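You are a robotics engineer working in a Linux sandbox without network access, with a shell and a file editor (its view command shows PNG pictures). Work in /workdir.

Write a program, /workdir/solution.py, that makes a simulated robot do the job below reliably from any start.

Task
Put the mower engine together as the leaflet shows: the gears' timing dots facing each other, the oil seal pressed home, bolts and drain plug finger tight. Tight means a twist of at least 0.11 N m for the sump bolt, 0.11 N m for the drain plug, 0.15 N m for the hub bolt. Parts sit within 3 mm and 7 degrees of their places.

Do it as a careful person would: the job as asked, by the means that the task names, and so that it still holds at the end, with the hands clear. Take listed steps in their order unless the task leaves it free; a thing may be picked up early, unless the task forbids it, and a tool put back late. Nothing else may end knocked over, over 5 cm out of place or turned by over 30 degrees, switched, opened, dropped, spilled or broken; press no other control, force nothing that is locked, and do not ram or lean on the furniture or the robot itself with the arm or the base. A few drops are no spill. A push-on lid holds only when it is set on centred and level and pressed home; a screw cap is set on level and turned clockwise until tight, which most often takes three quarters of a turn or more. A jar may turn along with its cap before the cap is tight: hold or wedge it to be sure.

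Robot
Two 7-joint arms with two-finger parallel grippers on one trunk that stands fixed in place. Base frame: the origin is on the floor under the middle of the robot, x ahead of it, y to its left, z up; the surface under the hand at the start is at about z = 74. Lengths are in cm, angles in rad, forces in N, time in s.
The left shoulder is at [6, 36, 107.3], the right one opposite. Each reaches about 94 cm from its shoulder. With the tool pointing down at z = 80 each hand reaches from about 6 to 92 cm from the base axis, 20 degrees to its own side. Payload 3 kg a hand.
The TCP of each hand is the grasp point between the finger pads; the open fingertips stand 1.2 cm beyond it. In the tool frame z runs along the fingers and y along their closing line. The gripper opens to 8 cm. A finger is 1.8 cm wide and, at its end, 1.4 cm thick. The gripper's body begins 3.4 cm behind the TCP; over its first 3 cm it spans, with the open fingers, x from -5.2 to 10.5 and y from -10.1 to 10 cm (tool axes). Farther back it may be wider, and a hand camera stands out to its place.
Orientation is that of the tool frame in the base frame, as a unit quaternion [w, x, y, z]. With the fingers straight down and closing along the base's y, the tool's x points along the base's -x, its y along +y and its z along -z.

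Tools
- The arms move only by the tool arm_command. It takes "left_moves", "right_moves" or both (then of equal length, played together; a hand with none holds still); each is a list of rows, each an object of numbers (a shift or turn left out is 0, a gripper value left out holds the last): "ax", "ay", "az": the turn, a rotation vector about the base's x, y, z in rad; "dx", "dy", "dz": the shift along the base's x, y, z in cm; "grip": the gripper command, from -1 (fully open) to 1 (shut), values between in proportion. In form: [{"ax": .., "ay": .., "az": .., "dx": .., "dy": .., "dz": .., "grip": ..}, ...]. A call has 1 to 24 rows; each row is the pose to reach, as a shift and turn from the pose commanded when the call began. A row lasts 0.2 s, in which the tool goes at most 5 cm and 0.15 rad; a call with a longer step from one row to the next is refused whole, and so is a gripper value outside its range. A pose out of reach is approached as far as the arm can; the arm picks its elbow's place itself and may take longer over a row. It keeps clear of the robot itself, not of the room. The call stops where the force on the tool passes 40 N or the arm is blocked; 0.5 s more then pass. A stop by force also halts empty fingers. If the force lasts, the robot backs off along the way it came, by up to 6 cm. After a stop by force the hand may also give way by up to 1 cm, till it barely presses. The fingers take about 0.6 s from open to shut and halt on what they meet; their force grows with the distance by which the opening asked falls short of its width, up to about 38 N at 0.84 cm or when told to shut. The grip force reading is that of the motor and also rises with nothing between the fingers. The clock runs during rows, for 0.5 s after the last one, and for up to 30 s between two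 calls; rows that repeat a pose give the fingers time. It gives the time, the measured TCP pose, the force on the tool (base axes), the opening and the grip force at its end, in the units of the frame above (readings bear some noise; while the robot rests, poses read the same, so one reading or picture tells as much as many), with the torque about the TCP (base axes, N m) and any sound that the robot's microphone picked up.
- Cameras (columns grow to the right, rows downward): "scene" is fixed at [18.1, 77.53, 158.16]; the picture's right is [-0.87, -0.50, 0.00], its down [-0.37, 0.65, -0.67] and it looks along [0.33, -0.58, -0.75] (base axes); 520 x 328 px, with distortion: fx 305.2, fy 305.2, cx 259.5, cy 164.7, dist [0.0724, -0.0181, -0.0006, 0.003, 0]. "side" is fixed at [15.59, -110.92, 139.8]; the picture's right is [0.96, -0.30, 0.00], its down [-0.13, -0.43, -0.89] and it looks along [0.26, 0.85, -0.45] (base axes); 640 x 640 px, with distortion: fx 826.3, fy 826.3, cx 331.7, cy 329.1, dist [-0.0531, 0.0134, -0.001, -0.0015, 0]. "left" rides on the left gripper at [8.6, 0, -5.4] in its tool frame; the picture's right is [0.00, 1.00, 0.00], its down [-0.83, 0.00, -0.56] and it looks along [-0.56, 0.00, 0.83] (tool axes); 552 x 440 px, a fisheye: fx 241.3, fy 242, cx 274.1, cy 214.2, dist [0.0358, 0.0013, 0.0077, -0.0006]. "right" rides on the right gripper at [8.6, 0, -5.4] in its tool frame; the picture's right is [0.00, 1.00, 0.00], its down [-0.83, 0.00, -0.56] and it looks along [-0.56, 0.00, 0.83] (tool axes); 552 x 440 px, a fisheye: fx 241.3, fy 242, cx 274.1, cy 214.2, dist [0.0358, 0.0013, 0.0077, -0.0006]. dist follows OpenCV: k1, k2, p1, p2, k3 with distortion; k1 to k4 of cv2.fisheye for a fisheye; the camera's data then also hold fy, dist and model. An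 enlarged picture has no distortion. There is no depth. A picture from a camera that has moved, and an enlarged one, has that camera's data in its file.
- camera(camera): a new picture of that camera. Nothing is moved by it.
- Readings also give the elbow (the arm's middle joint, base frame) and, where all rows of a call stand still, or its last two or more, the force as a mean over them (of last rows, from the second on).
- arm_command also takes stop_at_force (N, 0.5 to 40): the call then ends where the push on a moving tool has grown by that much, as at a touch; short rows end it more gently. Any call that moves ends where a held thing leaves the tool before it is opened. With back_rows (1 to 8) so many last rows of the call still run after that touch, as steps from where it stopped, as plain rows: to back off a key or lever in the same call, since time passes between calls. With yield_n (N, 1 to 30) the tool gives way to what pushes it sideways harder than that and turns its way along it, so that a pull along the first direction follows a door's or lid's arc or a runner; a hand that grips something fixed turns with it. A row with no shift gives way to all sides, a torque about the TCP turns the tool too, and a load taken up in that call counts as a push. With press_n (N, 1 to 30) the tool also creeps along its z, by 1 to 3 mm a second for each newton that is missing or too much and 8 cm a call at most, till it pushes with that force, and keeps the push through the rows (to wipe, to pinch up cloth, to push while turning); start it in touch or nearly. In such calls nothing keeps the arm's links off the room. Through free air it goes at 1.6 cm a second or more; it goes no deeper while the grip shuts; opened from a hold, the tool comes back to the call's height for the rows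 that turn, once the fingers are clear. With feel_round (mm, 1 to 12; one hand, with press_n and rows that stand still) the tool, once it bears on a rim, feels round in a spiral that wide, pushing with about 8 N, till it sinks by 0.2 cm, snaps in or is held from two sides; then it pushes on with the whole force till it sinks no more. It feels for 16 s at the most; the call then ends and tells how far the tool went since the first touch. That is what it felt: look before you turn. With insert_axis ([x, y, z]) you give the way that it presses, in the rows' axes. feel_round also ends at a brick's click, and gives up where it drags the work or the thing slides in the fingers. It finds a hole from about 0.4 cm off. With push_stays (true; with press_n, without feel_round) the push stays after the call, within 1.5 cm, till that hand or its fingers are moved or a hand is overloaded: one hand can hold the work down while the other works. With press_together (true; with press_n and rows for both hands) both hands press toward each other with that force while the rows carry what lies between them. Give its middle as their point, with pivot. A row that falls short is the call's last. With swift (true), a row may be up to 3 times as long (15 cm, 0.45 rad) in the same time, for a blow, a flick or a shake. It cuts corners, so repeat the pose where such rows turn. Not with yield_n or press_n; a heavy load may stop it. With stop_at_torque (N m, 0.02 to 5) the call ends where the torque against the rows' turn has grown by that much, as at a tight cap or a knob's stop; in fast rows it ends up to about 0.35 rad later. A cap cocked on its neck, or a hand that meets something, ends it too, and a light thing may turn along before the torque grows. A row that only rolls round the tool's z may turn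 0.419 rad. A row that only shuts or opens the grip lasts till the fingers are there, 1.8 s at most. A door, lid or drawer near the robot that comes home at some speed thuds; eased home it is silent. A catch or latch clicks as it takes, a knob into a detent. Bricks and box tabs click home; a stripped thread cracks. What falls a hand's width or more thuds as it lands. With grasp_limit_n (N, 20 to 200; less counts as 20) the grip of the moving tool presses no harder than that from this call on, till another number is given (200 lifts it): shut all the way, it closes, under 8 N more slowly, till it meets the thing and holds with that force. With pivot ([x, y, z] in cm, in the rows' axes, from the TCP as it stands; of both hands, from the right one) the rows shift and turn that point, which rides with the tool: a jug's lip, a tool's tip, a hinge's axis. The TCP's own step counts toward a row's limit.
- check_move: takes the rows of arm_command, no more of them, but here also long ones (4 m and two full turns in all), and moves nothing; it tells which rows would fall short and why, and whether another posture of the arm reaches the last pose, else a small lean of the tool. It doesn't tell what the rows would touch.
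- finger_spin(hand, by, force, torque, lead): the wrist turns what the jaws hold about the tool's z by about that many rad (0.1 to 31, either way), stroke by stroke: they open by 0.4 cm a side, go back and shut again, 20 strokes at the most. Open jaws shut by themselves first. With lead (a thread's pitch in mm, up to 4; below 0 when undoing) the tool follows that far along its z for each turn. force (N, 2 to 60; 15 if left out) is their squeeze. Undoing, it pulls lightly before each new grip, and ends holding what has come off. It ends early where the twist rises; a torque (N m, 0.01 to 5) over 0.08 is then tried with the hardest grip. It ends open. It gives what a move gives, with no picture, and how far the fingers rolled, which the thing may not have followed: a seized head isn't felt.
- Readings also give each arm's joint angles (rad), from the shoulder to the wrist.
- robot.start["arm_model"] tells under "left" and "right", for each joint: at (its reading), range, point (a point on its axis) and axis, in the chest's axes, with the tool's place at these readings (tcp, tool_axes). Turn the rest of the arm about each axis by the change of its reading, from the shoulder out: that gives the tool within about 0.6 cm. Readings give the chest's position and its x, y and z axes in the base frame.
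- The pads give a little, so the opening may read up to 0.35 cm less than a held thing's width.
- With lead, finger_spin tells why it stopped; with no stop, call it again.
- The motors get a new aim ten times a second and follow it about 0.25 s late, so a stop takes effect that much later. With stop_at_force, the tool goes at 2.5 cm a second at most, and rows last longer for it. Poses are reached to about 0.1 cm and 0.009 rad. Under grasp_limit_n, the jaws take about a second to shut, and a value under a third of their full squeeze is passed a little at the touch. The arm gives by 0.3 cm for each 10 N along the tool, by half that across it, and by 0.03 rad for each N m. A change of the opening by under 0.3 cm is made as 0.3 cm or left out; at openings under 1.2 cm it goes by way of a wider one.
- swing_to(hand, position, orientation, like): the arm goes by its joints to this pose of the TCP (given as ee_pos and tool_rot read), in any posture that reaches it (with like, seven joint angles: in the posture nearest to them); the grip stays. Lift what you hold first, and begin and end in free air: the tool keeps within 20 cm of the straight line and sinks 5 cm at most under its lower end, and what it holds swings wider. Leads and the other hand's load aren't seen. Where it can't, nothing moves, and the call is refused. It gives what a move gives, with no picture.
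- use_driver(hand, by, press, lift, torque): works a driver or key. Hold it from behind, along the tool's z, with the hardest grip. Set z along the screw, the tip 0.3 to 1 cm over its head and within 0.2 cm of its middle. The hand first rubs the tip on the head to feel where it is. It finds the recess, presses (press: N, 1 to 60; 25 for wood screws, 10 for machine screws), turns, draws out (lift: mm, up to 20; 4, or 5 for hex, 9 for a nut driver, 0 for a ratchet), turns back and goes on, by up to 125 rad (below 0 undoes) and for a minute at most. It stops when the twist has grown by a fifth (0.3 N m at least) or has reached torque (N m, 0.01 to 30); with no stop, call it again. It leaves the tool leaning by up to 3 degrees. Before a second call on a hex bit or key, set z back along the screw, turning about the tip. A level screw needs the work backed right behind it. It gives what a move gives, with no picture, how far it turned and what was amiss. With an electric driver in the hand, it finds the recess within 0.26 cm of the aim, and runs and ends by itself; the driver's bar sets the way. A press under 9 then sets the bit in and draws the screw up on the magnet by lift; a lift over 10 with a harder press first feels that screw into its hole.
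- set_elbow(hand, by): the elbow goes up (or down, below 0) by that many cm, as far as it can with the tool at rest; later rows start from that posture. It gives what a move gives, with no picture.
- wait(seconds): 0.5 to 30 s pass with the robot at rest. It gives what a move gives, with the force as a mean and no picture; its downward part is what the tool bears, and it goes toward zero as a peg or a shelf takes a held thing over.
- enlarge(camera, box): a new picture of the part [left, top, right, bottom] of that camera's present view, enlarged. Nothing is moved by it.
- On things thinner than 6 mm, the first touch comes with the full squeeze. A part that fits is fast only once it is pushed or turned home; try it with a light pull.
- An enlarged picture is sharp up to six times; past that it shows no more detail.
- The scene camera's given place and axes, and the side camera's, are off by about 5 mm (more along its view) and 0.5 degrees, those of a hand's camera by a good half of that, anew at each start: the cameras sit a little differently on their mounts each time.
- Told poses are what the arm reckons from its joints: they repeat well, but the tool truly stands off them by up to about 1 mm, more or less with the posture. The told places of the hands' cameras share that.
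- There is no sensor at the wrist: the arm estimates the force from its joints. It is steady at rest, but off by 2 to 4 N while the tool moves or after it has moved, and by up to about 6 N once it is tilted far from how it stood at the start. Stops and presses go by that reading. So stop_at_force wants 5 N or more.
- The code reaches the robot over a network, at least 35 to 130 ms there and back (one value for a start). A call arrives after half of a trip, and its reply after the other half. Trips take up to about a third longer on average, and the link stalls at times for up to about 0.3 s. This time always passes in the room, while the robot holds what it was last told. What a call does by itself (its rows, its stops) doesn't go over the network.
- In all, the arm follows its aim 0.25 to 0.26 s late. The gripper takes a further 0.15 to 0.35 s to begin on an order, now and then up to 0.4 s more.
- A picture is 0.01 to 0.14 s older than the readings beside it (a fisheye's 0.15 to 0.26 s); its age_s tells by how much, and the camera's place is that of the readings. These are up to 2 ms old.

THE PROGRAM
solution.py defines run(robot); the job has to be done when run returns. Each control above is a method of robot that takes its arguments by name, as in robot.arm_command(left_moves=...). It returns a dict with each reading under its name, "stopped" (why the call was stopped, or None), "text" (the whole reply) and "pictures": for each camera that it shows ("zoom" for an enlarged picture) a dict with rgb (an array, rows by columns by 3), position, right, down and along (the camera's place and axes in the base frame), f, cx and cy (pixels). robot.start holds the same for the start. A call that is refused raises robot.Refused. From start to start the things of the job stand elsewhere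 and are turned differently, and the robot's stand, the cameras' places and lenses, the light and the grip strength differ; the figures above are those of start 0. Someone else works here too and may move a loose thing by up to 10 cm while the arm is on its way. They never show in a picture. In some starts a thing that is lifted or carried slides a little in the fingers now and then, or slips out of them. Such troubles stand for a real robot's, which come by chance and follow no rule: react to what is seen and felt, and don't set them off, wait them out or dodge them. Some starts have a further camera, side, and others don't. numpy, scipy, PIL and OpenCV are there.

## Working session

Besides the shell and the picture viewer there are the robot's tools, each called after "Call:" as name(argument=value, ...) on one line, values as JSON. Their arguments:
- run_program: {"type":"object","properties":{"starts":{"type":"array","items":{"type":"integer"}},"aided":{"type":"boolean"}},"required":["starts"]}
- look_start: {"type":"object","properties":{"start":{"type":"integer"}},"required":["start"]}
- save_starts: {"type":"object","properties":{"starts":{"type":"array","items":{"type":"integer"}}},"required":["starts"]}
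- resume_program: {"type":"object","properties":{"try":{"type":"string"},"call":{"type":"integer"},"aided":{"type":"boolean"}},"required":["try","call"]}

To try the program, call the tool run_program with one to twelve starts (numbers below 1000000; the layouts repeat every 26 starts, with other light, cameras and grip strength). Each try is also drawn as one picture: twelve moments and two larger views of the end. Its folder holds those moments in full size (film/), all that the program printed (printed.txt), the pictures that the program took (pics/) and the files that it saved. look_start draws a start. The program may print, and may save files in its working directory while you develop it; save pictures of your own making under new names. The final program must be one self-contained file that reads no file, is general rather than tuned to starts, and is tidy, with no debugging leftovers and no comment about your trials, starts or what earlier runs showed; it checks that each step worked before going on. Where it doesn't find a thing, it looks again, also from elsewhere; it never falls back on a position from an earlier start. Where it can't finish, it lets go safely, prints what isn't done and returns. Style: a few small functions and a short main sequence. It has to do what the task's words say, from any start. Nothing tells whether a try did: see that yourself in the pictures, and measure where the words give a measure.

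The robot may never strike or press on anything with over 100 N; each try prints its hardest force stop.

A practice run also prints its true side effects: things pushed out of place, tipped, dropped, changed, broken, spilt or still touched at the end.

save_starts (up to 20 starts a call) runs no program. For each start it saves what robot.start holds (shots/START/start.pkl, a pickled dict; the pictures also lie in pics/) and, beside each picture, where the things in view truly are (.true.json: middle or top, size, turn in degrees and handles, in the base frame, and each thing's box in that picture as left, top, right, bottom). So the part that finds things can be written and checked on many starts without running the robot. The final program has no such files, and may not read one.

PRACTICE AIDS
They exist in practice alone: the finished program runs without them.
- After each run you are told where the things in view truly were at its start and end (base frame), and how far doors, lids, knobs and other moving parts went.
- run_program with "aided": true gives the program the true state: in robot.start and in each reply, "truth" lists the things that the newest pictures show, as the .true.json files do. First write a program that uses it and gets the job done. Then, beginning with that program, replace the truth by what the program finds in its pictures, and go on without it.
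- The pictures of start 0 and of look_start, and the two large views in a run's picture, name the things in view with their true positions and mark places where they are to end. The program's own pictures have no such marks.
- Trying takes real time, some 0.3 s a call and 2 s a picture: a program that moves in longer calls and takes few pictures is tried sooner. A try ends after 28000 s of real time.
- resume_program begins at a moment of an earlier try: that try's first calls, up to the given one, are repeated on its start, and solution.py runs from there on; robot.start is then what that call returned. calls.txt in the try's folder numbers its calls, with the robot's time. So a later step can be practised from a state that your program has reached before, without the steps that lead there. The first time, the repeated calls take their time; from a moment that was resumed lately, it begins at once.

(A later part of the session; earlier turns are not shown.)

```bash
cd /workdir; cat src/i_steps.py
```

```text
# ---------------------------------------------------------------------------------------- steps

Thread = collections.namedtuple('Thread', 'home pitch tight')
THREADS = {'sump bolt': Thread(6.99, .125, .11), 'drain plug': Thread(10.385, .15, .11), 'hub bolt': Thread(16.5, .15, .15)}
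ATTEMPTS = 7


def approach(scene, thing, plan):
    """Bring the open hand just above its grasp, looking on the way; returns whether the plan still holds."""
    hand, before, views, scene.trail = plan.hand, Thing(thing.kind, thing.frame), [], thing.middle
    fly(scene, hand, thing.frame @ plan.grasp, plan.fetch_joints)
    hand.grip(8)
    if not scene.just_seen:
        check_bench(scene, hand.look(ring(thing.place, 18)))
    for height, span in ((11, 1.2), (3.5, .3)):
        tool = thing.frame @ plan.grasp
        lower(scene, hand, raised(tool, max(height, headroom(scene, hand, tool, .4))))
        views.append(hand.look(thing.corners(span + .4)))
        if shows(scene, thing, views[-1]) is None:
            continue
        if locate(scene, thing, views, span) < .4 or (shows(scene, thing, views[-1]) or 0) < .3:
            raise Trouble(f'the {thing.kind} is not where it was')
        if thing.kind in DOTS:
            read_dot(scene, thing, views)
        crowd = hand_crowding(scene.blocks(thing), (thing.frame @ plan.grasp)[None], plan.opening)[0]
        if norm(rotation_between(before.frame, thing.frame)) > .3 or norm(thing.middle - before.middle) > 1.5:
            return False
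        if crowd == np.inf and norm(thing.corners(0) - before.corners(0), axis=1).max() > .15:
            return False
    return True


def reach_down(scene, thing, plan):
    scene.just_seen = False
    plan.hand.grip(plan.opening)
    if plan.hand.creep(thing.frame @ plan.grasp, stride=.5) > .25:
        raise Trouble(f'the fingers did not get down to the {thing.kind}')


def pick(scene, thing, plan):
    """Grip a thing from just above."""
    hand = plan.hand
    reach_down(scene, thing, plan)
    hand.grip(0, grasp_limit_n=20 if thing.kind in SOFT else 200)
    if hand.opening < .15 or plan.width and not plan.width - .45 < hand.opening < plan.width + .35:
        hand.grip(plan.opening)
        raise Trouble(f'the fingers missed the {thing.kind}')
    scene.things.remove(thing)
    hand.load, hand.grasp, hand.origin = thing, inv(thing.frame) @ hand.tool, (thing.frame, hand.reading('joint angles'))


def let_go(scene, hand, frame, opening):
    """Open the fingers and lift them clear of the thing, which should come to rest at frame."""
    hand.load.frame, scene.trail = frame, frame[:3, 3]
    scene.things.append(hand.load)
    hand.load = None
    hand.grip(opening)
    hand.move(raised(hand.tool, 2.5), stride=.5)


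def set_down(scene, hand, frame, joints):
    ferry(scene, hand, raised(frame, 2), joints)
    with contextlib.suppress(Trouble):
        lower(scene, hand, raised(frame @ hand.grasp, 2))
        if tilt_of(frame) < .1:
            regard(scene, hand)
    with contextlib.suppress(Trouble):
        hand.creep(raised(frame @ hand.grasp, .08), stride=.3)
    let_go(scene, hand, frame, hand.opening + 1.5)


def shift(scene, thing, plan):
    """Take a thing up, set it down elsewhere and see how it has come to rest."""
    turning = abs(tilt_of(plan.seat) - tilt_of(thing.frame)) > .2
    pick(scene, thing, plan)
    set_down(scene, plan.hand, plan.seat, plan.seat_joints)
    plan.hand.move(raised(plan.hand.tool, 7), grip=8)
    views = [plan.hand.look(thing.corners(3))]
    locate(scene, thing, views, 2, math.pi if thing.lying else .3)
    if (locate(scene, thing, views, .4) < .5 or turning) and not examine(scene, thing):
        raise Trouble(f'the {thing.kind} is not where it was put')


def nudge(scene, thing, plan):
    """Push a thing along with a fingertip and see where it has got to."""
    hand, way = plan.hand, (plan.seat - thing.frame)[:3, 3]
    reach_down(scene, thing, plan)
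    hand.creep(shifted(hand.tool, way), stride=.4)
    hand.move(shifted(hand.tool, -.3 * unit(way)))
    thing.frame = shifted(thing.frame, 3 * unit(way))
    if not examine(scene, thing):
        raise Trouble(f'the {thing.kind} is not where it was pushed')


def ways_out(scene, things):
    """Plans that make one of the things easier to get at, the most direct first; some are None."""
    def hinders(other, thing):
        scene.things.remove(other)
        freed = scene.holds(thing)
        scene.things.append(other)
        return freed and not scene.holds(thing)

    for thing in things:
        for tilt in [None] if thing.upright or thing.lying else [*righting_tilts(thing), None]:
            yield thing, scene.plan_shift(thing, tilt), shift
    pairs = sorted(((other, thing) for thing in things for other in scene.loose() if other is not thing),
                   key=lambda pair: norm(pair[0].middle - pair[1].middle) - pair[0].model.radius)
    for other, thing in pairs[:4]:
        if norm(other.middle - thing.middle) - other.model.radius < 11 and hinders(other, thing):
            yield other, scene.plan_shift(other), shift
    for thing in things:
        yield thing, scene.plan_nudge(thing), nudge


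def make_way(scene, things):
    for thing, plan, action in ways_out(scene, things):
        if plan:
            return approach(scene, thing, plan) and action(scene, thing, plan)
    raise Trouble(f'no hand gets at the {things[0].kind}')


def fetch(scene, kind):
    """Take the handiest part of a kind; returns the plan for it."""
    for _ in range(10):
        things, seats = scene.loose(kind), scene.seats(kind)
        if not things:
            raise Trouble(f'the {kind} is not in sight')
        options = [(plan, thing) for thing in things for seat in seats if (plan := scene.plan(thing, seat))]
        if options:
            plan, thing = min(options, key=lambda option: option[0].cost)
            if approach(scene, thing, plan):
                pick(scene, thing, plan)
                return plan
        else:
            make_way(scene, things)
    raise Trouble(f'the {kind} does not keep still')


def insert(scene, plan):
    """Carry the held thing over its seat, line it up and lower it in."""
    hand, thing, fit = plan.hand, plan.hand.load, FITS[plan.hand.load.kind]
    depth = max(0, scene.level + fit.mouth - plan.seat[2, 3])
    ferry(scene, hand, raised(plan.seat, depth + .8), plan.seat_joints)
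    goal = plan.seat @ hand.grasp
    for nudge in .12 * np.array([0 * X, 0 * X, X, -X, Y, -Y]):
        lower(scene, hand, raised(goal, depth + .8))
        regard(scene, hand)
        mouth = (*plan.seat[:2, 3], scene.level + min(fit.mouth, 11))
        seat = turned(plan.seat, rotation_between(plan.seat, thing.frame)[2] * (fit.spins in (6, 24)) * Z, plan.seat[:3, 3])
        goal = shifted(seat, sight_case(scene, hand, mouth)[0] + nudge) @ hand.grasp
        hand.move(raised(goal, depth + .4), 16, .5)
        left = hand.creep(goal, 10, .25)
        if thing.kind == 'dowel' and left > .15:
            hand.press(25)
            hand.press(2, 5)
            left = hand.tool[2, 3] - goal[2, 3]
        if left < max(.15, min(.5, depth - .5)) and norm((hand.tool - goal)[:2, 3]) < .25:
            return
    raise Trouble(f'the {thing.kind} does not go in')


def gauge(scene, hand, thing, most=1.5):
    """Look how high a thing sits on the engine, up to most above its frame; returns its frame and the share that fits."""
    offset, views = sight_case(scene, hand, thing.middle + thing.model.height / 4 * Z)
    views = [view.reddened() if thing.kind in SOFT else view for view in views[int(thing.model.radius < 3):]]
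    screens, expected = scene.screens(thing), shifted(thing.frame, offset)
    shifts = grid(*[(-.08, 0, .08)] * 2, np.arange(-.8 if thing.kind in THREADED else -.2, most, .1))
    frame = likeliest(thing.model, views, thing.rolls(expected), shifts, .1, screens, .01)
    frame, share = refine(thing.model, views, frame, (.05, .05, .2, 0, 0, .1 * (not thing.round)), .15, screens)
    return raised(pose(thing.place, frame[:3, :3]), frame[2, 3] - expected[2, 3]), share


def excess(scene, hand, thing, most=1.5, allowed=math.inf):
    """How far above its frame a thing sits, which is noted; bad news is checked from another side."""
    frame, share = gauge(scene, hand, thing, most)
    if share < .35 or frame[2, 3] - thing.place[2] > allowed:
        frame, share = max((frame, share - .1), gauge(scene, peek(scene, thing), thing, most), key=lambda fit: fit[1])
    if share < .35:
        raise Trouble(f'the {thing.kind} is not seen in its place')
    above, thing.frame = frame[2, 3] - thing.place[2], frame
    return above


def push(scene, thing, opening):
    """Press on a thing from above with the fingertips; a seal harder and harder, till it snaps in."""
    hand, tool, joints = scene.plan_upright(thing.place + (thing.model.height + 1.2) * Z, opening + .3)
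    fly(scene, hand, tool, joints)
    lower(scene, hand, raised(tool, 3.5), opening + 2)
    tool, snaps = shifted(tool, sight_case(scene, hand, thing.place)[0]), hand.snaps
    hand.grip(opening)
    hand.creep(raised(tool, -1.6), 10, .25)
    hand.press(15)
    for extra in (0, .25, .5)[:1 + 2 * (thing.kind == 'seal')]:
        if hand.snaps == snaps:
            hand.press(30)
            hand.send(np.outer([.25, .5, .75, 1, 1, 1], [0, 0, -extra, 0, 0, 0]))
    hand.press(2, 5)
    hand.move(raised(hand.tool, 5), stride=.7)
    hand.grip(6)
    return hand, hand.snaps > snaps


def inspect(scene, hand, thing, most):
    """See that a thing sits in the seat that its frame gives, and the right way round."""
    kind, seat = thing.kind, thing.frame
    allowed = .6 if kind == 'seal' or kind in THREADED else .25
    above = excess(scene, hand, thing, most, .8 if kind == 'dowel' else allowed)
    if kind == 'dowel' and above > .05:
        above += excess(scene, push(scene, thing, 0)[0], thing, allowed=allowed - above)
    if above > allowed:
        raise Trouble(f'the {kind} sits {above:.1f} cm too high')
    if kind in DOTS:
        over_dot = carry(seat, 3 * np.array(DOTS[kind].place))
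        seen = (read_dot(scene, thing, [hand.look(thing.corners(.5))])
                or read_dot(scene, thing, [vantage(scene, scene.hands, over_dot, thing.corners(1), (0, 15), 27)]))
        if not seen or abs(rotation_between(seat, thing.frame)[2]) > .09:
            raise Trouble(f'the dot on the {kind} does not face the other gear')
    thing.frame, thing.seated = thing.frame if kind in THREADED else seat, True


def install(scene, kind):
    """Put one part of a kind in its place, unless it is there already."""
    for thing, seat in itertools.product(scene.loose(kind), scene.seats(kind)):
        if thing.upright and norm((thing.place - seat[:3, 3]) * (2, 2, 1)) < .8:
            found, thing.frame = thing.frame, seat
            with contextlib.suppress(Trouble):
                return inspect(scene, peek(scene, thing), thing, 1.5)
            thing.frame = found
    plan = fetch(scene, kind)
    thing, seat = plan.hand.load, min(scene.seats(kind), key=lambda seat: norm((seat - plan.seat)[:3, 3]))
    insert(scene, plan)
    let_go(scene, plan.hand, seat, FITS[kind].width + FITS[kind].play)
    inspect(scene, plan.hand, thing, plan.seat[2, 3] - seat[2, 3] + 1.5)


def press_seal(scene, seal):
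    if not push(scene, seal, 2.65)[1]:
        raise Trouble('the seal does not snap in')


def reseat_dowel(scene, dowel):
    """Push a dowel down again if it has come up through the cover."""
    frame, share = gauge(scene, peek(scene, dowel), dowel)
    if share < .35 or frame[2, 3] - dowel.place[2] > .12:
        push(scene, dowel, 0)


def tighten(scene, bolt):
    """Run a bolt in by its head, stroke by stroke, till it is down and withstands a firm twist."""
    fit, thread = FITS[bolt.kind], THREADS[bolt.kind]
    home, opening = scene.level + thread.home, fit.width + 1
    hand, tool, joints, sweep = scene.plan_turning(bolt.place + fit.tips * Z, opening + .1)
    fly(scene, hand, tool, joints)
    lower(scene, hand, raised(tool, 2.5), opening + .2)
    tool = shifted(tool, sight_case(scene, hand, bolt.place + 3 * Z)[0])
    hand.creep(tool, stride=.5)
    grasp, sink = inv(pose(bolt.place)) @ tool, thread.pitch * sweep / (2 * math.pi)
    for stroke in range(1, int((bolt.place[2] - home + .5) * 1.6 / sink)):
        guard = {'stop_at_torque': .2} if bolt.place[2] < home + .2 else {}
        angle = hand.stroke(pose(bolt.place) @ grasp, opening, sweep, **guard)
        firm = angle < sweep - .05 and any(hand.twist(opening, back) > thread.tight + .04 for back in (min(angle, .3), 0, 0))
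        bolt.frame = raised(bolt.frame, max(home - bolt.place[2], -sink * angle / sweep))
        if firm or stroke % 8 == 0:
            hand.grip(opening + .2)
            hand.move(raised(hand.tool, 2), stride=.7)
            frame, share = gauge(scene, hand, bolt, .8)
            bolt.frame = raised(frame, max(0, home - frame[2, 3])) if share > .35 else bolt.frame
            if firm and bolt.place[2] < home + .3:
                return
            hand.creep(raised(hand.tool, (pose(bolt.place) @ grasp)[2, 3] - hand.tool[2, 3]), stride=.5)
    raise Trouble(f'the {bolt.kind} does not get tight')


def withdraw(scene):
    """Put back whatever is held, and lift the hands clear."""
    for hand in scene.hands:
        if hand.load and hand.origin and hand.opening > .15:
            with contextlib.suppress(Trouble):
                set_down(scene, hand, *hand.origin)
        if hand.load and hand.origin and hand.opening > .15:
            hand.creep(raised(hand.tool, scene.level + 1.5 - hand.tool[2, 3]))
        if hand.load:
            let_go(scene, hand, hand.tool @ inv(hand.grasp), hand.opening + 1)
        elif hand.reading('grasp_force') > 8:
            hand.grip(hand.opening + 1.2)
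        rise(scene, hand)


def persist(step, scene, *arguments):
    """Do a step; after trouble, look over the bench afresh and try again."""
    for scene.setbacks in range(ATTEMPTS):
        try:
            if scene.setbacks:
                withdraw(scene)
            if scene.setbacks and scene.bare is not None:
                take_stock(scene)
            return step(scene, *arguments)
        except Trouble as trouble:
            print(f'Trouble: {trouble}.')
            reason = trouble
    raise reason
```

```bash
cd /workdir; cat src/d_arms.py src/z_main.py
```

```text
# ----------------------------------------------------------------------------------------- arms

DOWN = pose(axes=np.diag([-1., 1., -1.]))
CAMERA_PLACE = (8.6, 0, -5.4)
FOREARM = np.array([(0, 2, 6), (0, -8, 5.7), (.18, -8.5, 4.7), (.34, -8, 4.7), (.5, -4, 5.5), (.62, 0, 6)])


class Trouble(Exception):
    """A step went wrong; the text says how."""


class Refusal(Trouble):
    """The robot did not take a call."""


class Arm:
    """The kinematics of one arm, for many postures at once."""

    def __init__(self, start, name):
        model, chest = start['arm_model'][name], pose(start['chest position'], np.array(start['chest axes']).T)
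        self.zero, self.range = np.array(model['at']), np.array(model['range'])
        self.points, self.axes = carry(chest, model['point']), unit(np.array(model['axis']) @ chest[:3, :3].T)
        self.tool = chest @ pose(model['tcp'], np.array(model['tool_axes']).T)
        self.shoulder = self.points[0]
        self.other_shoulder = disc(23, 0, 200, at=self.shoulder[:2] * (1, -1))

    def forward(self, joints):
        frames = np.tile(np.eye(4), (len(joints), 1, 1))
        points, axes = np.zeros((2, len(joints), 7, 3))
        for k in range(7):
            axes[:, k] = frames[:, :3, :3] @ self.axes[k]
            points[:, k] = frames[:, :3, :3] @ self.points[k] + frames[:, :3, 3]
            frames[:, :3, 3] -= points[:, k]
            frames[:, :3] = turn(axes[:, k] * (joints[:, k] - self.zero[k])[:, None]) @ frames[:, :3]
            frames[:, :3, 3] += points[:, k]
        return frames @ self.tool, points, axes

    def solve(self, goals, joints, rounds=30):
        """Postures for the goals from the given ones, and their strain (inf where none is found)."""
        low, high = (self.range + [.1, -.1]).T
        for step in range(rounds + 1):
            tools, points, axes = self.forward(joints)
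            error = np.c_[(goals[:, :3, 3] - tools[:, :3, 3]) / 30,
                          Rotation.from_matrix(goals[:, :3, :3] @ tools[:, :3, :3].mT).as_rotvec()]
            pinch = np.maximum(0, low + .4 - joints) - np.maximum(0, joints - high + .4)
            if step == rounds:
                strain = 4 * (pinch ** 2).sum(1) + .3 * joints[:, 2] ** 2 + .1 * joints[:, 4] ** 2
                return joints, np.where((norm(error, axis=1) < .004) & (joints[:, 3] > .35), strain, np.inf)
            rates = np.concatenate([np.cross(axes, tools[:, None, :3, 3] - points) / 30, axes], 2).mT
            ease = (pinch - joints * [0, 0, .15, 0, .05, 0, 0]) * (step < rounds - 8)
            rest = error - (rates @ ease[..., None])[..., 0]
            change = ease + (rates.mT @ np.linalg.solve(rates @ rates.mT + 1e-3 * np.eye(6), rest[..., None]))[..., 0]
            joints = np.clip(joints + change / np.maximum(1, 2.5 * abs(change).max(1, keepdims=True)), low, high)

    def postures(self, goals):
        """The easiest posture for each goal, and its strain."""
        seeds = np.tile([0, .3, 0, 1.7, 0, 1.2, 0], (3, len(goals), 1))
        seeds[..., 0] = np.arctan2(*(goals[:, 1::-1, 3] - self.shoulder[1::-1]).T) * self.axes[0, 2]
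        seeds[..., 6] = np.array([-2.7, -.8, 1.1])[:, None]
        joints, strain = self.solve(np.tile(goals, (3, 1, 1)), seeds.reshape(-1, 7))
        best = strain.reshape(3, -1).argmin(0) * len(goals) + np.arange(len(goals))
        return joints[best], strain[best]

    def balls(self, joints):
        """Centres of the balls that fill the FOREARM: each lies a share of the way to the elbow, and to one side."""
        _, points, axes = self.forward(joints)
        elbow, wrist, across = points[:, 3], points[:, 4], axes[:, 5]
        return np.stack([wrist + share * (elbow - wrist) + side * across for share, side, _ in FOREARM], 1)


class Hand:
    """One arm with its gripper and camera."""

    def __init__(self, robot, name, readings):
        self.robot, self.name, self.readings = robot, name, readings
        self.arm, self.mount = Arm(robot.start, name), np.zeros(6)
        self.lens = {key: value for key, value in robot.start['pictures'][name].items() if key != 'rgb'}
        self.size = np.array(robot.start['pictures'][name]['rgb'].shape[1::-1])
        self.offset, told = np.zeros(3), View(self.lens, self.mount).told
        self.offset = told[:3, 3] - carry(self.tool, CAMERA_PLACE)
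        self.camera, self.aim = inv(self.tool) @ told, self.tool
        self.load = self.grasp = self.origin = None
        self.snaps = 0

    def call(self, control, **arguments):
        try:
            reply = getattr(self.robot, control)(**arguments)
        except self.robot.Refused as refusal:
            raise Refusal(f'{control} was refused: {refusal}') from refusal
        self.readings.update(reply)
        self.snaps += 'snap' in reply['text'].partition('heard')[2]
        if self.load and 'left the tool' in str(reply.get('stopped')):
            self.aim, self.origin = self.tool, None
            raise Trouble(f'the {self.load.kind} slipped out')
        return reply

    def reading(self, name):
        return np.array(self.readings[f'{self.name}_{name}'])

    @property
    def tool(self):
        """The tool's pose, as the camera's told place has it."""
        axes = Rotation.from_quat(np.roll(self.reading('tool_rot'), -1)).as_matrix()
        return pose(self.reading('ee_pos') + self.offset, axes)

    @property
    def opening(self):
        return float(self.reading('opening'))

    def note_aim(self, aim, reply):
        """Keep track of the commanded pose; after a stop it is the measured one."""
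        self.aim = aim if close(aim, self.tool, .3, .03) and not reply['stopped'] else self.tool
        return not reply['stopped']

    def send(self, steps, grip=None, **options):
        """Play rows of shift and turn; returns whether nothing stopped them."""
        rows = [dict(zip(('dx', 'dy', 'dz', 'ax', 'ay', 'az'), map(float, step))) for step in steps]
        if grip is not None:
            for row, opening in zip(rows, np.broadcast_to(grip, len(rows))):
                row['grip'] = float(np.clip(1 - opening / 4, -1, 1))
        reply = self.call('arm_command', **{self.name + '_moves': rows}, **options)
        aim = shifted(turned(self.aim, steps[-1][3:], self.aim[:3, 3]), steps[-1][:3])
        return self.note_aim(self.tool if 'press_n' in options else aim, reply)

    def grip(self, opening, **options):
        self.send(np.zeros((2, 6)), opening, **options)

    def move(self, goal, guard=None, stride=3., **options):
        """Go straight to a pose; a guard stops at that force. Returns whether nothing stopped it."""
        way = np.r_[goal[:3, 3] - self.aim[:3, 3], rotation_between(self.aim, goal)]
        count = math.ceil(max(norm(way[:3]) / stride, norm(way[3:]) / (.05 if guard else .12), 1))
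        if guard:
            options['stop_at_force'] = guard
        for done in range(0, count, 22):
            shares = np.minimum(np.arange(1, min(22, count - done) + 3), min(22, count - done)) / count
            if not self.send(shares[:, None] * way, **options):
                return False
        return True

    def creep(self, goal, guard=10., stride=1.):
        """A guarded move that goes on as long as it gains ground. Returns the distance still to go."""
        left = math.inf
        for _ in range(6):
            free = self.move(goal, guard, stride)
            before, left = left, norm(goal[:3, 3] - self.tool[:3, 3])
            if free or left < .05 or left > before - .08:
                break
        return left

    def press(self, force, rows=12):
        """Push straight down, giving way to the sides; the push stays on afterwards."""
        self.send(np.zeros((rows, 6)), press_n=force, yield_n=2, insert_axis=[0, 0, -1])

    def stroke(self, start, opening, angle, **options):
        """Let go, roll back to the start pose, grip and roll clockwise; returns the angle that it got round."""
        back = rotation_between(self.aim, start) @ self.aim[:3, 2]
        roll, rest = np.r_[0, 0, 0, self.aim[:3, 2]], np.r_[(start - self.aim)[:3, 3], rotation_between(self.aim, start)]
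        rows = [0 * roll, *np.outer(np.linspace(0, back, math.ceil(abs(back) / .41) + 1)[1:], roll), rest, rest]
        if not self.send(rows, [opening] * (len(rows) - 1) + [0], grasp_limit_n=200):
            raise Trouble('the hand met something as it turned')
        rows = np.outer(np.linspace(0, angle, math.ceil(angle / .41) + 1)[1:], np.r_[0, 0, 0, self.aim[:3, 2]])
        self.send(rows, **options)
        return rotation_between(start, self.aim) @ start[:3, 2]

    def twist(self, opening, back):
        """Roll back open, grip, roll a little clockwise, hold and let go; returns the torque that the thing withstood."""
        angles = np.r_[0, -back, -back, -back, .07 - back, [.14 - back] * 3]
        self.send(np.outer(angles, np.r_[0, 0, 0, self.aim[:3, 2]]), [opening] * 3 + [0] * 5)
        held = self.reading('ft_torque')
        self.grip(opening)
        return (self.reading('ft_torque') - held) @ self.aim[:3, 2]

    def swing(self, goal, joints):
        """Go to a pose by the joints; returns whether nothing stopped it, or None where the arm finds no way."""
        turn_to = np.roll(Rotation.from_matrix(goal[:3, :3]).as_quat(), 1)
        with contextlib.suppress(Refusal):
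            return self.note_aim(goal, self.call('swing_to', hand=self.name, position=(goal[:3, 3] - self.offset).tolist(),
                                                 orientation=turn_to.tolist(), like=joints.tolist()))

    def glide(self, goal, joints):
        """A guarded move that ends in a swing if the arm can't go straight; returns whether it got there."""
        return self.move(goal, 16) and (close(goal, self.tool, .6, .06) or self.swing(goal, joints))

    def view_from(self, tool):
        """What the camera would see from a pose of the tool; it has no picture."""
        camera = tool @ self.camera
        axes = dict(zip(('right', 'down', 'along', 'position'), camera[:3].T))
        return View({**self.lens, **axes}, self.mount, [(Model(HAND_BODY + fingers(self.opening)), tool)])

    def framed(self, pixels):
        """Which pixels lie in the part of the picture that the hand leaves free."""
        return (pixels > 10).all(-1) & (pixels < (self.size[0] - 10, self.lens['cy'] + 70)).all(-1)

    def look(self, points=None):
        """An enlarged picture that takes in the points, or else the whole picture."""
        aim = self.view_from(self.tool)
        if points is None:
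            picture = self.call('camera', camera=self.name)['pictures'][self.name]
        else:
            pixels = np.clip(aim.pixels(points), 20, (self.size[0] - 20, self.lens['cy'] + 135))
            half = np.clip(np.ptp(pixels, axis=0).max() / 2, 46, 170)
            middle = np.clip((pixels.min(0) + pixels.max(0)) / 2, half, self.size - half)
            frame = np.r_[middle - half, middle + half].astype(int).tolist()
            picture = self.call('enlarge', camera=self.name, box=frame)['pictures']['zoom']
        drift = picture['position'] - carry(self.tool, CAMERA_PLACE)
        self.offset, self.aim = self.offset + drift, shifted(self.aim, drift / 2)
        return View(picture, self.mount, self.view_from(self.tool).screens)


# ----------------------------------------------------------------------------------------- main

def set_up(scene):
    """Find the engine, correct the cameras by it and find the parts."""
    scene.place_engine(find_case(scene))
    bench, views = calibrate(scene)
    scene.place_engine(bench)
    take_stock(scene, views)


def assemble(scene, kind):
    scene.task = kind
    while scene.seats(kind):
        persist(install, scene, kind)
    for seat in FITS[kind].seats if kind in THREADED or kind == 'seal' else ():
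        thing = min((thing for thing in scene.things if thing.kind == kind),
                    key=lambda thing: norm(thing.place - carry(scene.bench, seat)))
        persist(tighten if kind in THREADED else press_seal, scene, thing)
    for dowel in [thing for thing in scene.things if thing.kind == 'dowel' and kind == 'sump bolt']:
        with contextlib.suppress(Trouble):
            reseat_dowel(scene, dowel)


def run(robot):
    readings = dict(robot.start)
    scene, to_do = Scene([Hand(robot, name, readings) for name in ('left', 'right')]), list(FITS)
    try:
        persist(set_up, scene)
        while to_do:
            assemble(scene, to_do[0])
            to_do.pop(0)
        print('Done: the engine is together.')
    except Trouble as trouble:
        print(f'Not done: {", ".join(to_do)} ({trouble}).')
    with contextlib.suppress(Trouble):
        withdraw(scene)
```

```bash
cd /workdir; for r in 046_start10 046_start8 046_start11; do echo == $r; grep -E 'TWIST|GAUGE.*(bolt|plug)|STROKE' runs/$r/log.txt | tail -42 | cut -c1-130; done
```

```text
== 046_start10
TWIST 0.10
TWIST -0.14
TWIST -0.07
TWIST 0.20
GAUGE sump bolt -0.06 z 6.97 share 0.82
GAUGE sump bolt -0.03 z 7.39 share 0.76
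GAUGE sump bolt -0.07 z 7.04 share 0.70
TWIST -0.01
TWIST -0.02
TWIST -0.02
TWIST -0.12
TWIST -0.07
TWIST 0.21
GAUGE sump bolt -0.10 z 6.89 share 0.79
GAUGE sump bolt 0.01 z 7.36 share 0.76
GAUGE sump bolt -0.08 z 6.94 share 0.77
TWIST -0.03
TWIST 0.00
TWIST -0.01
TWIST -0.02
TWIST -0.03
TWIST -0.02
TWIST -0.06
TWIST 0.17
GAUGE sump bolt -0.03 z 6.96 share 0.82
GAUGE drain plug -0.05 z 11.15 share 0.73
GAUGE drain plug -0.05 z 10.77 share 0.76
TWIST 0.16
GAUGE drain plug 0.12 z 10.63 share 0.76
GAUGE hub bolt -0.12 z 17.48 share 0.83
GAUGE hub bolt -0.14 z 16.94 share 0.74
TWIST -0.02
TWIST -0.03
TWIST -0.03
GAUGE hub bolt 0.05 z 16.61 share 0.75
TWIST 0.01
TWIST 0.01
TWIST 0.01
TWIST -0.23
TWIST -0.05
TWIST 0.21
GAUGE hub bolt -0.03 z 16.47 share 0.69
== 046_start8
TWIST 0.13
TWIST -0.15
TWIST 0.05
TWIST 0.08
TWIST 0.12
TWIST 0.25
GAUGE sump bolt -0.04 z 6.95 share 0.77
GAUGE sump bolt 0.05 z 7.48 share 0.73
GAUGE sump bolt -0.07 z 7.13 share 0.66
TWIST -0.11
TWIST 0.10
TWIST 0.08
GAUGE sump bolt -0.05 z 6.94 share 0.71
TWIST 0.16
GAUGE sump bolt -0.14 z 6.85 share 0.81
GAUGE sump bolt 0.03 z 7.34 share 0.70
TWIST -0.03
TWIST -0.01
TWIST -0.01
TWIST -0.01
TWIST -0.02
TWIST 0.00
GAUGE sump bolt 0.06 z 7.10 share 0.68
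TWIST -0.08
TWIST 0.08
TWIST 0.16
GAUGE sump bolt 0.02 z 7.01 share 0.72
GAUGE drain plug -0.05 z 11.15 share 0.74
GAUGE drain plug 0.02 z 10.83 share 0.82
GAUGE drain plug -0.03 z 10.47 share 0.74
TWIST -0.01
TWIST 0.01
TWIST 0.07
TWIST -0.10
TWIST 0.21
GAUGE drain plug -0.02 z 10.37 share 0.60
GAUGE hub bolt -0.00 z 17.60 share 0.92
GAUGE hub bolt -0.18 z 17.02 share 0.79
GAUGE hub bolt 0.04 z 16.65 share 0.77
TWIST -0.24
TWIST 0.30
GAUGE hub bolt -0.04 z 16.52 share 0.76
== 046_start11
GAUGE sump bolt -0.09 z 6.99 share 0.74
TWIST 0.00
TWIST 0.01
TWIST 0.00
TWIST -0.02
TWIST -0.02
TWIST -0.01
TWIST -0.15
TWIST -0.16
TWIST 0.17
GAUGE sump bolt -0.08 z 6.91 share 0.77
GAUGE sump bolt 0.05 z 7.39 share 0.69
TWIST -0.02
TWIST -0.02
TWIST -0.01
GAUGE sump bolt -0.18 z 6.91 share 0.71
TWIST -0.15
TWIST -0.04
TWIST 0.12
TWIST 0.21
GAUGE sump bolt -0.01 z 6.98 share 0.74
GAUGE drain plug -0.07 z 11.13 share 0.76
GAUGE drain plug -0.02 z 10.78 share 0.77
GAUGE drain plug 0.03 z 10.48 share 0.72
TWIST 0.09
TWIST 0.02
TWIST -0.13
TWIST -0.03
TWIST 0.05
TWIST 0.04
TWIST -0.24
TWIST 0.07
TWIST 0.34
GAUGE drain plug 0.04 z 10.42 share 0.98
GAUGE hub bolt -0.28 z 17.32 share 0.78
GAUGE hub bolt 0.05 z 16.97 share 0.75
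GAUGE hub bolt 0.07 z 16.64 share 0.72
TWIST 0.17
TWIST 0.09
TWIST 0.17
TWIST 0.26
GAUGE hub bolt 0.12 z 16.62 share 0.85
```

```bash
cd /workdir; cat dev/full.py; ls dev
```

```text
ATTEMPTS = 5
_m.py
ba.py
base.py
build.py
chain.py
d1.py
diag.py
dm.py
dry.py
ed.py
fits.py
full.py
guess0.py
hunt.py
k1.py
lg
lib.py
lint.py
log.sh
mont.py
near.py
ov
p1.py
p2.py
p3.py
prelude.py
q1.py
q2.py
q3.py
q4.py
q5.py
q6.py
r
shape.py
soft.py
src_044
src_045
svy.py
t1.py
t10.py
t11.py
t12.py
t13.py
t14.py
t15.py
t2.py
t3.py
t4.py
t5.py
t6.py
t7.py
t8.py
t9.py
t_drag.py
t_ferry.py
t_hunt.py
t_id.py
t_lead.py
t_loc.py
t_reg.py
t_stock.py
tid
tq
trk.py
v1.py
v10.py
v2.py
v3.py
v4.py
v5.py
v6.py
v7.py
v8.py
v9.py
vw.py
x1.py
x2.py
x3.py
x4.py
x5.py
x6.py
x7.py
x8.py
y1.py
y2.py
z1.py
z2.py
```

```bash
cd /workdir; cat dev/prelude.py; grep -n "" runs/046_start10/log.txt | grep -B3 -A12 'TWIST 0.16' | tail -60 | cut -c1-220
```

```text
# ===================================================================================== DEV ONLY
import pickle, time, os, sys, traceback
_print = print
def print(*a, **k):
    with open('log.txt', 'a') as g: _print(*a, file=g)
    if a and str(a[0]).startswith(('TROUBLE', 'Not done', 'Done', 'SUM')): _print(*a, flush=True)
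np.set_printoptions(precision=3, suppress=True, linewidth=200)
def _show(T): return f'{T[:3,3]-_S["origin"]} yaw {np.degrees(heading(T[:3,0])):.1f} axis {T[:3,2]}'
_S = dict(origin=np.zeros(3), n=0, k=0, fits=[], verbose=True)
class Logged:
    def __init__(s, robot, start=None):
        s._r, s.Refused, s.start = robot, robot.Refused, start or robot.start
    def __getattr__(s, name):
        f = getattr(s._r, name)
        def call(**kw):
            w0 = time.time()
            try: r = f(**kw)
            except s.Refused as e:
                print('   REFUSED', name, {k: v for k, v in kw.items() if not k.endswith('moves')}, e); raise
            _S['n'] += 1; _S['last'] = r if 't' in r else _S.get('last', {})
            if name in ('enlarge', 'camera'):
                if r.get('truth'):
                    with open('truth.pkl', 'ab') as g: pickle.dump((_S['n'], r['truth']), g)
                for p in r['pictures'].values(): p['call'] = _S['n']
                return r
            h = kw.get('hand') or ('left' if 'left_moves' in kw else 'right')
            notes = [l for l in r['text'].split('\n') if not l.startswith(('left_', 'right_', 't:', 'chest', 'stops so')) and 'joints allow' not in l]
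            if name == 'check_move': print('   check', notes); return r
            if _S['verbose'] or notes:
                R = Rotation.from_quat(np.roll(r[h + '_tool_rot'], -1)).as_matrix()
                rows = kw.get(h + '_moves'); opt = {k: v for k, v in kw.items() if not k.endswith('moves') and k not in ('hand', 'position', 'orientation', 'like')}
                ask = '' if not rows else f'{len(rows)}x' + str([round(rows[-1].get(k, 0), 2) for k in ('dx', 'dy', 'dz', 'ax', 'ay', 'az')]) + (f' g{4-4*rows[-1]["grip"]:.1f}' if 'grip' in rows[-1] else '')
                jd = f' dq {np.abs(np.array(kw["like"])-r[h+"_joint angles"]).max():.2f} q {r[h+"_joint angles"]}' if 'like' in kw else ''
                print(f'   {_S["n"]} t{r["t"]:.0f} {name[:5]} {h[0]} {ask} {opt or ""} -> {np.round(np.array(r[h+"_ee_pos"])-_S["origin"],2).tolist()} side {np.degrees(heading(R[:,0])):.0f} tilt {np.degrees(np.arccos(min(1,-R[2,2]))):.1f} F{r[h+"_wrist_force"]} M{r[h+"_ft_torque"]} o{r[h+"_opening"]} g{r[h+"_grasp_force"]}{jd} w{time.time()-w0:.0f}', *[n[:260] for n in notes])
            return r
        return call
def _name(model):
    return next((k for k, m in MODELS.items() if m is model), 'case' if model is CASE else 'other')
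def _overlay(view, model, T, screens):
    im = np.ascontiguousarray((255 * (view.rgb / 255.) ** .7).astype('u1'))
    P, n = view.model_edges(model, T, screens)
    if len(P):
        px = view.pixels(P); sc = view.scale(T[:3, 3]); off, ok = view.match(px, n, max(2, .05 * sc))
        for u, o, f in zip(px, off, ok):
            cv2.circle(im, (int(u[0] * 16), int(u[1] * 16)), 14, (0, 255, 0) if f and abs(o) < max(1, .025 * sc) else (255, 0, 255), -1, cv2.LINE_AA, 4)
    return im
_refine = refine
def refine(model, views, frame, slack, reach=.3, screens=(), *a, **k):
    T, share = _refine(model, views, frame, slack, reach, screens, *a, **k)
    if _S.get('quiet'): return T, share
    _S['k'] += 1; tag = f'fit_{_S["n"]:04d}_{_S["k"]:03d}_{_name(model).replace(" ", "")}'
    print(f'  {tag} share {share:.2f} at {_show(T)} moved {T[:3,3]-frame[:3,3]} turned {np.degrees(rotation_between(frame,T))}')
    cv2.imwrite(tag + '.jpg', _overlay(views[-1], model, T, screens)[..., ::-1], [1, 85])
    return T, share
_look = Hand.look
def _logged_look(s, *a, **k):
    v = _look(s, *a, **k)
    with open('views.pkl', 'ab') as f: pickle.dump(dict(call=_S['n'], hand=s.name, tool=s.tool, opening=s.opening, mount=s.mount.copy(), lens={k: x for k, x in v.lens.items() if k != 'rgb'}), f)
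    return v
Hand.look = _logged_look
def truth(robot, *names):
    r = robot.camera(camera='scene')
    seen = {(t['name'], tuple(t['centre'])): t for t in (r.get('truth') or [])}
    print('  TRUTH', [(t['name'], np.round(np.array(t['centre']) - _S['origin'], 2).tolist(), t['yaw'] + 90, t['tilt']) for t in seen.values() if any(n in t['name'] for n in names)])
def checkpoint(scene, **extra):
    things = [(t.kind, t.frame, t.seated, None if t.kind != 'obstacle' else [(p.circles, p.low, p.high) for p in t.model.prisms]) for t in scene.things]
    pickle.dump(dict(n=_S['n'], bench=scene.bench, bare=scene.bare, things=things, mounts=[h.mount for h in scene.hands], extra=extra), open(f'state_{_S["n"]:04d}.pkl', 'wb'))
    print('CHECKPOINT', _S['n'], extra)
def load_scene(st, hands):
    for h, m in zip(hands, st['mounts']): h.mount = m
    scene = Scene(hands); scene.place_engine(st['bench']); scene.bare = st.get('bare')
    for kind, frame, seated, prisms in st['things'][2:]:
        t = Thing(kind, frame, LEAFLET if kind == 'leaflet' else prisms and Model([Prism(*p, seen='') for p in prisms])); t.seated = seated; scene.things.append(t)
    return scene
def restore(robot, path):
    st = pickle.load(open(path, 'rb')); _S['n'] = st['n']; _S['origin'] = st['bench'][:3, 3]
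    robot = Logged(robot, pickle.load(open(os.path.dirname(path) + '/start.pkl', 'rb')))
    readings = dict(robot.start); hands = [Hand(robot, n, readings) for n in ('left', 'right')]
    scene = load_scene(st, hands)
    hands[0].call('wait', seconds=.5)
    for h in hands: h.aim = h.tool
    return robot, scene
def _arg(a): return f'{a.kind}@{np.round(a.middle - _S["origin"], 1).tolist()}' + ('' if a.upright else f'/{np.degrees(tilt_of(a.frame)):.0f}') if isinstance(a, Thing) else a if isinstance(a, str) else f'{a.hand.name} cost {a.cost:.1f} w{a.width} o{a.opening} to {np.round(a.seat[:3,3]-_S["origin"],1).tolist()}/{np.degrees(tilt_of(a.seat)):.0f}' if isinstance(a, Plan) else f'{a:.2f}' if isinstance(a, float) else ''
def _trace(name, after=None):
    f = globals()[name]
    def g(scene, *a, **k):
        print('>>', name, _S['n'], f't{_S.get("last", {}).get("t", 0):.0f}', *map(_arg, a)); r = f(scene, *a, **k)
        if after: after(scene, r, *a)
        return r
    globals()[name] = g
def _done(scene, r, *a):
    truth(scene.hands[0].robot, '' if not a else (a[0] if isinstance(a[0], str) else a[0].kind).split()[0]) if _S.get('aided') else 0
    checkpoint(scene, after=list(map(_arg, a)))
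def _stock(scene, r, *a):
    print('STOCK', [_arg(t) for t in scene.things[2:] if not t.seated and t.kind != 'obstacle'], sum(t.kind == 'obstacle' for t in scene.things)); checkpoint(scene, after='stock')
_trace('install', _done); _trace('tighten', _done); _trace('press_seal', _done); _trace('take_stock', _stock)
_trace('gauge', lambda scene, r, hand, thing, *a: print(f'GAUGE {thing.kind} {r[0][2,3]-thing.place[2]:.2f} z {r[0][2,3]-scene.level:.2f} share {r[1]:.2f}'))
_trace('approach', lambda scene, r, *a: r or print('REPLAN'))
for _n in ('pick', 'insert', 'shift', 'nudge', 'set_down', 'push', 'withdraw', 'reseat_dowel'): _trace(_n)
_twist = Hand.twist
def _tw(s, *a):
    r = _twist(s, *a); print(f'TWIST {r:.2f}'); return r
Hand.twist = _tw
_place = Scene.place_engine
def _p(s, b): _S['origin'] = b[:3, 3]; print('BENCH', b[:3, 3], np.degrees(heading(b[:3, 0]))); _place(s, b)
Scene.place_engine = _p
def _quietly(f):
    def g(*a, **k):
        q = _S.get('quiet'); _S['quiet'] = True
        try: return f(*a, **k)
        finally: _S['quiet'] = q
    return g
Survey.find = _quietly(Survey.find); calibrate = _quietly(calibrate); find_case = _quietly(find_case)
_halo = halo
def halo(*a):
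    _S['halo'] = r = _halo(*a); return r
_confirm = Survey.confirm
def _c(s, thing, *a):
    _S['quiet'] = False; r = _confirm(s, thing, *a); _S['quiet'] = True; print('CONFIRM', _arg(thing) + 'L' * thing.lying, r, f'halo {_S.get("halo", 0):.2f}'); return r
Survey.confirm = _c
_identify = _quietly(identify)
def identify(scene, thing, views):
    lead = _arg(thing); r = _identify(scene, thing, views); _S['k'] += 1
    print('EXAMINE', _S['n'], lead, '->', _arg(thing), f'score {r:.2f} halo {_S["halo"]:.2f}', 'buried' * bool(buried(scene, thing)))
    for j, v in enumerate(views): cv2.imwrite(f'fit_{_S["n"]:04d}_{_S["k"]:03d}{j}_id{thing.kind.replace(" ", "")}.jpg', _overlay(v, thing.model, thing.frame, scene.screens(thing))[..., ::-1], [1, 85])
    return r
_leads = Survey.leads
def _l(s, kind):
    r = _leads(s, kind); print('LEADS', kind, 'trail', np.round(s.scene.trail - _S['origin'], 1), [np.round(p - _S['origin']).astype(int).tolist() for p in r[:8]]); return r
Survey.leads = _l
_withdraw = withdraw
def withdraw(scene):
    _withdraw(scene)
    if _S.get('aided') and scene.task: truth(scene.hands[0].robot, scene.task.split()[0])
_run = run
def begin(robot):
    pickle.dump({k: v for k, v in robot.start.items()} | {'pictures': {k: v for k, v in robot.start['pictures'].items() if k in ('left', 'right')}}, open('start.pkl', 'wb'))
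    _S['aided'] = bool(robot.start.get('truth'))
    return Logged(robot)
def run(robot):
    try: _run(begin(robot))
    except Exception: print('TROUBLE crash', _tb())
    print('SUM', f't{_S["last"]["t"]:.0f}', _S['n'], 'calls', f'cpu {time.process_time():.0f}', [l.strip()[9:] for l in open('log.txt') if l.startswith('Trouble')])
def _tb():
    t, e, tb = sys.exc_info()
    return f'{t.__name__}: {e} @ ' + ' < '.join(f'{f.name}:{f.lineno}' for f in traceback.extract_tb(tb)[::-1] if f.name != 'g')[:300]
1354:   1085 t2355 arm_c r 5x[0.0, 0.0, 0.0, -0.0, 0.0, -1.75] {'stop_at_torque': 0.2} -> [-2.91, 5.74, 13.47] side -27 tilt 0.2 F[-0.7, -0.2, 2.1] M[-0.16, 0.05, 0.3] o1.78 g28.3 w6 stopped in row 2 (right hand): the to
1355:   1086 t2358 arm_c r 8x[0.0, 0.0, 0.0, 0.0, -0.0, -0.02] g0.0  -> [-2.9, 5.73, 13.47] side -28 tilt 0.2 F[-0.5, 0.2, 2.6] M[-0.14, -0.02, 0.09] o1.82 g28.2 w11
1356:   1087 t2360 arm_c r 2x[0.0, 0.0, 0.0, 0.0, 0.0, 0.0] g2.7  -> [-2.9, 5.74, 13.47] side -28 tilt 0.2 F[0.3, -0.2, 2.6] M[-0.23, -0.02, -0.07] o2.73 g0.0 w3
1357:TWIST 0.16
1358:   1088 t2361 arm_c r 2x[0.0, 0.0, 0.0, 0.0, 0.0, 0.0] g2.9  -> [-2.9, 5.74, 13.48] side -28 tilt 0.2 F[0.3, -0.2, 2.6] M[-0.22, -0.02, -0.07] o3.01 g0.0 w1
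1359:   1089 t2363 arm_c r 5x[0.01, 0.0, 2.01, -0.0, 0.0, -0.0]  -> [-2.88, 5.75, 15.44] side -28 tilt 0.2 F[-1.2, 0.1, 0.2] M[-0.15, -0.09, 0.19] o3.01 g0.1 w1
1360:>> gauge 1089 t2363  drain plug@[-3.0, 5.8, 11.6] 0.80
1361:  fit_1091_286_cover share 0.71 at [0.079 0.028 8.255] yaw 0.2 axis [0. 0. 1.] moved [-0.001  0.028  0.015] turned [0. 0. 0.]
1362:  fit_1091_287_drainplug share 0.76 at [-2.95   5.751 10.77 ] yaw -24.4 axis [0. 0. 1.] moved [0.052 0.023 0.017] turned [ 0.     0.    -0.883]
1363:GAUGE drain plug 0.12 z 10.63 share 0.76
1364:  TRUTH []
1365:CHECKPOINT 1092 {'after': ['drain plug@[-3.0, 5.8, 11.7]']}
1366:>> install 1092 t2363 seal
1367:>> approach 1092 t2363 seal@[-17.6, 4.4, 0.4] left cost 4.9 w0.55 o1.4500000000000002 to [0.0, 0.0, 17.9]/0
1368:   1093 t2367 arm_c r 9x[0.0, 0.0, 18.55, 0.0, 0.0, 0.0]  -> [-2.88, 5.72, 34.06] side -28 tilt 0.2 F[-1.1, 0.5, 0.4] M[-0.12, -0.28, 0.14] o3.01 g0.2 w1
1369:   1094 t2370 swing r   -> [-27.94, -39.92, 38.05] side 180 tilt 0.0 F[0.0, 1.4, 3.0] M[-0.24, 0.01, 0.28] o3.01 g0.1 dq 0.04 q [-0.787, -0.646, -0.033, 2.548, -0.021, 1.239, -0.805] w1
```

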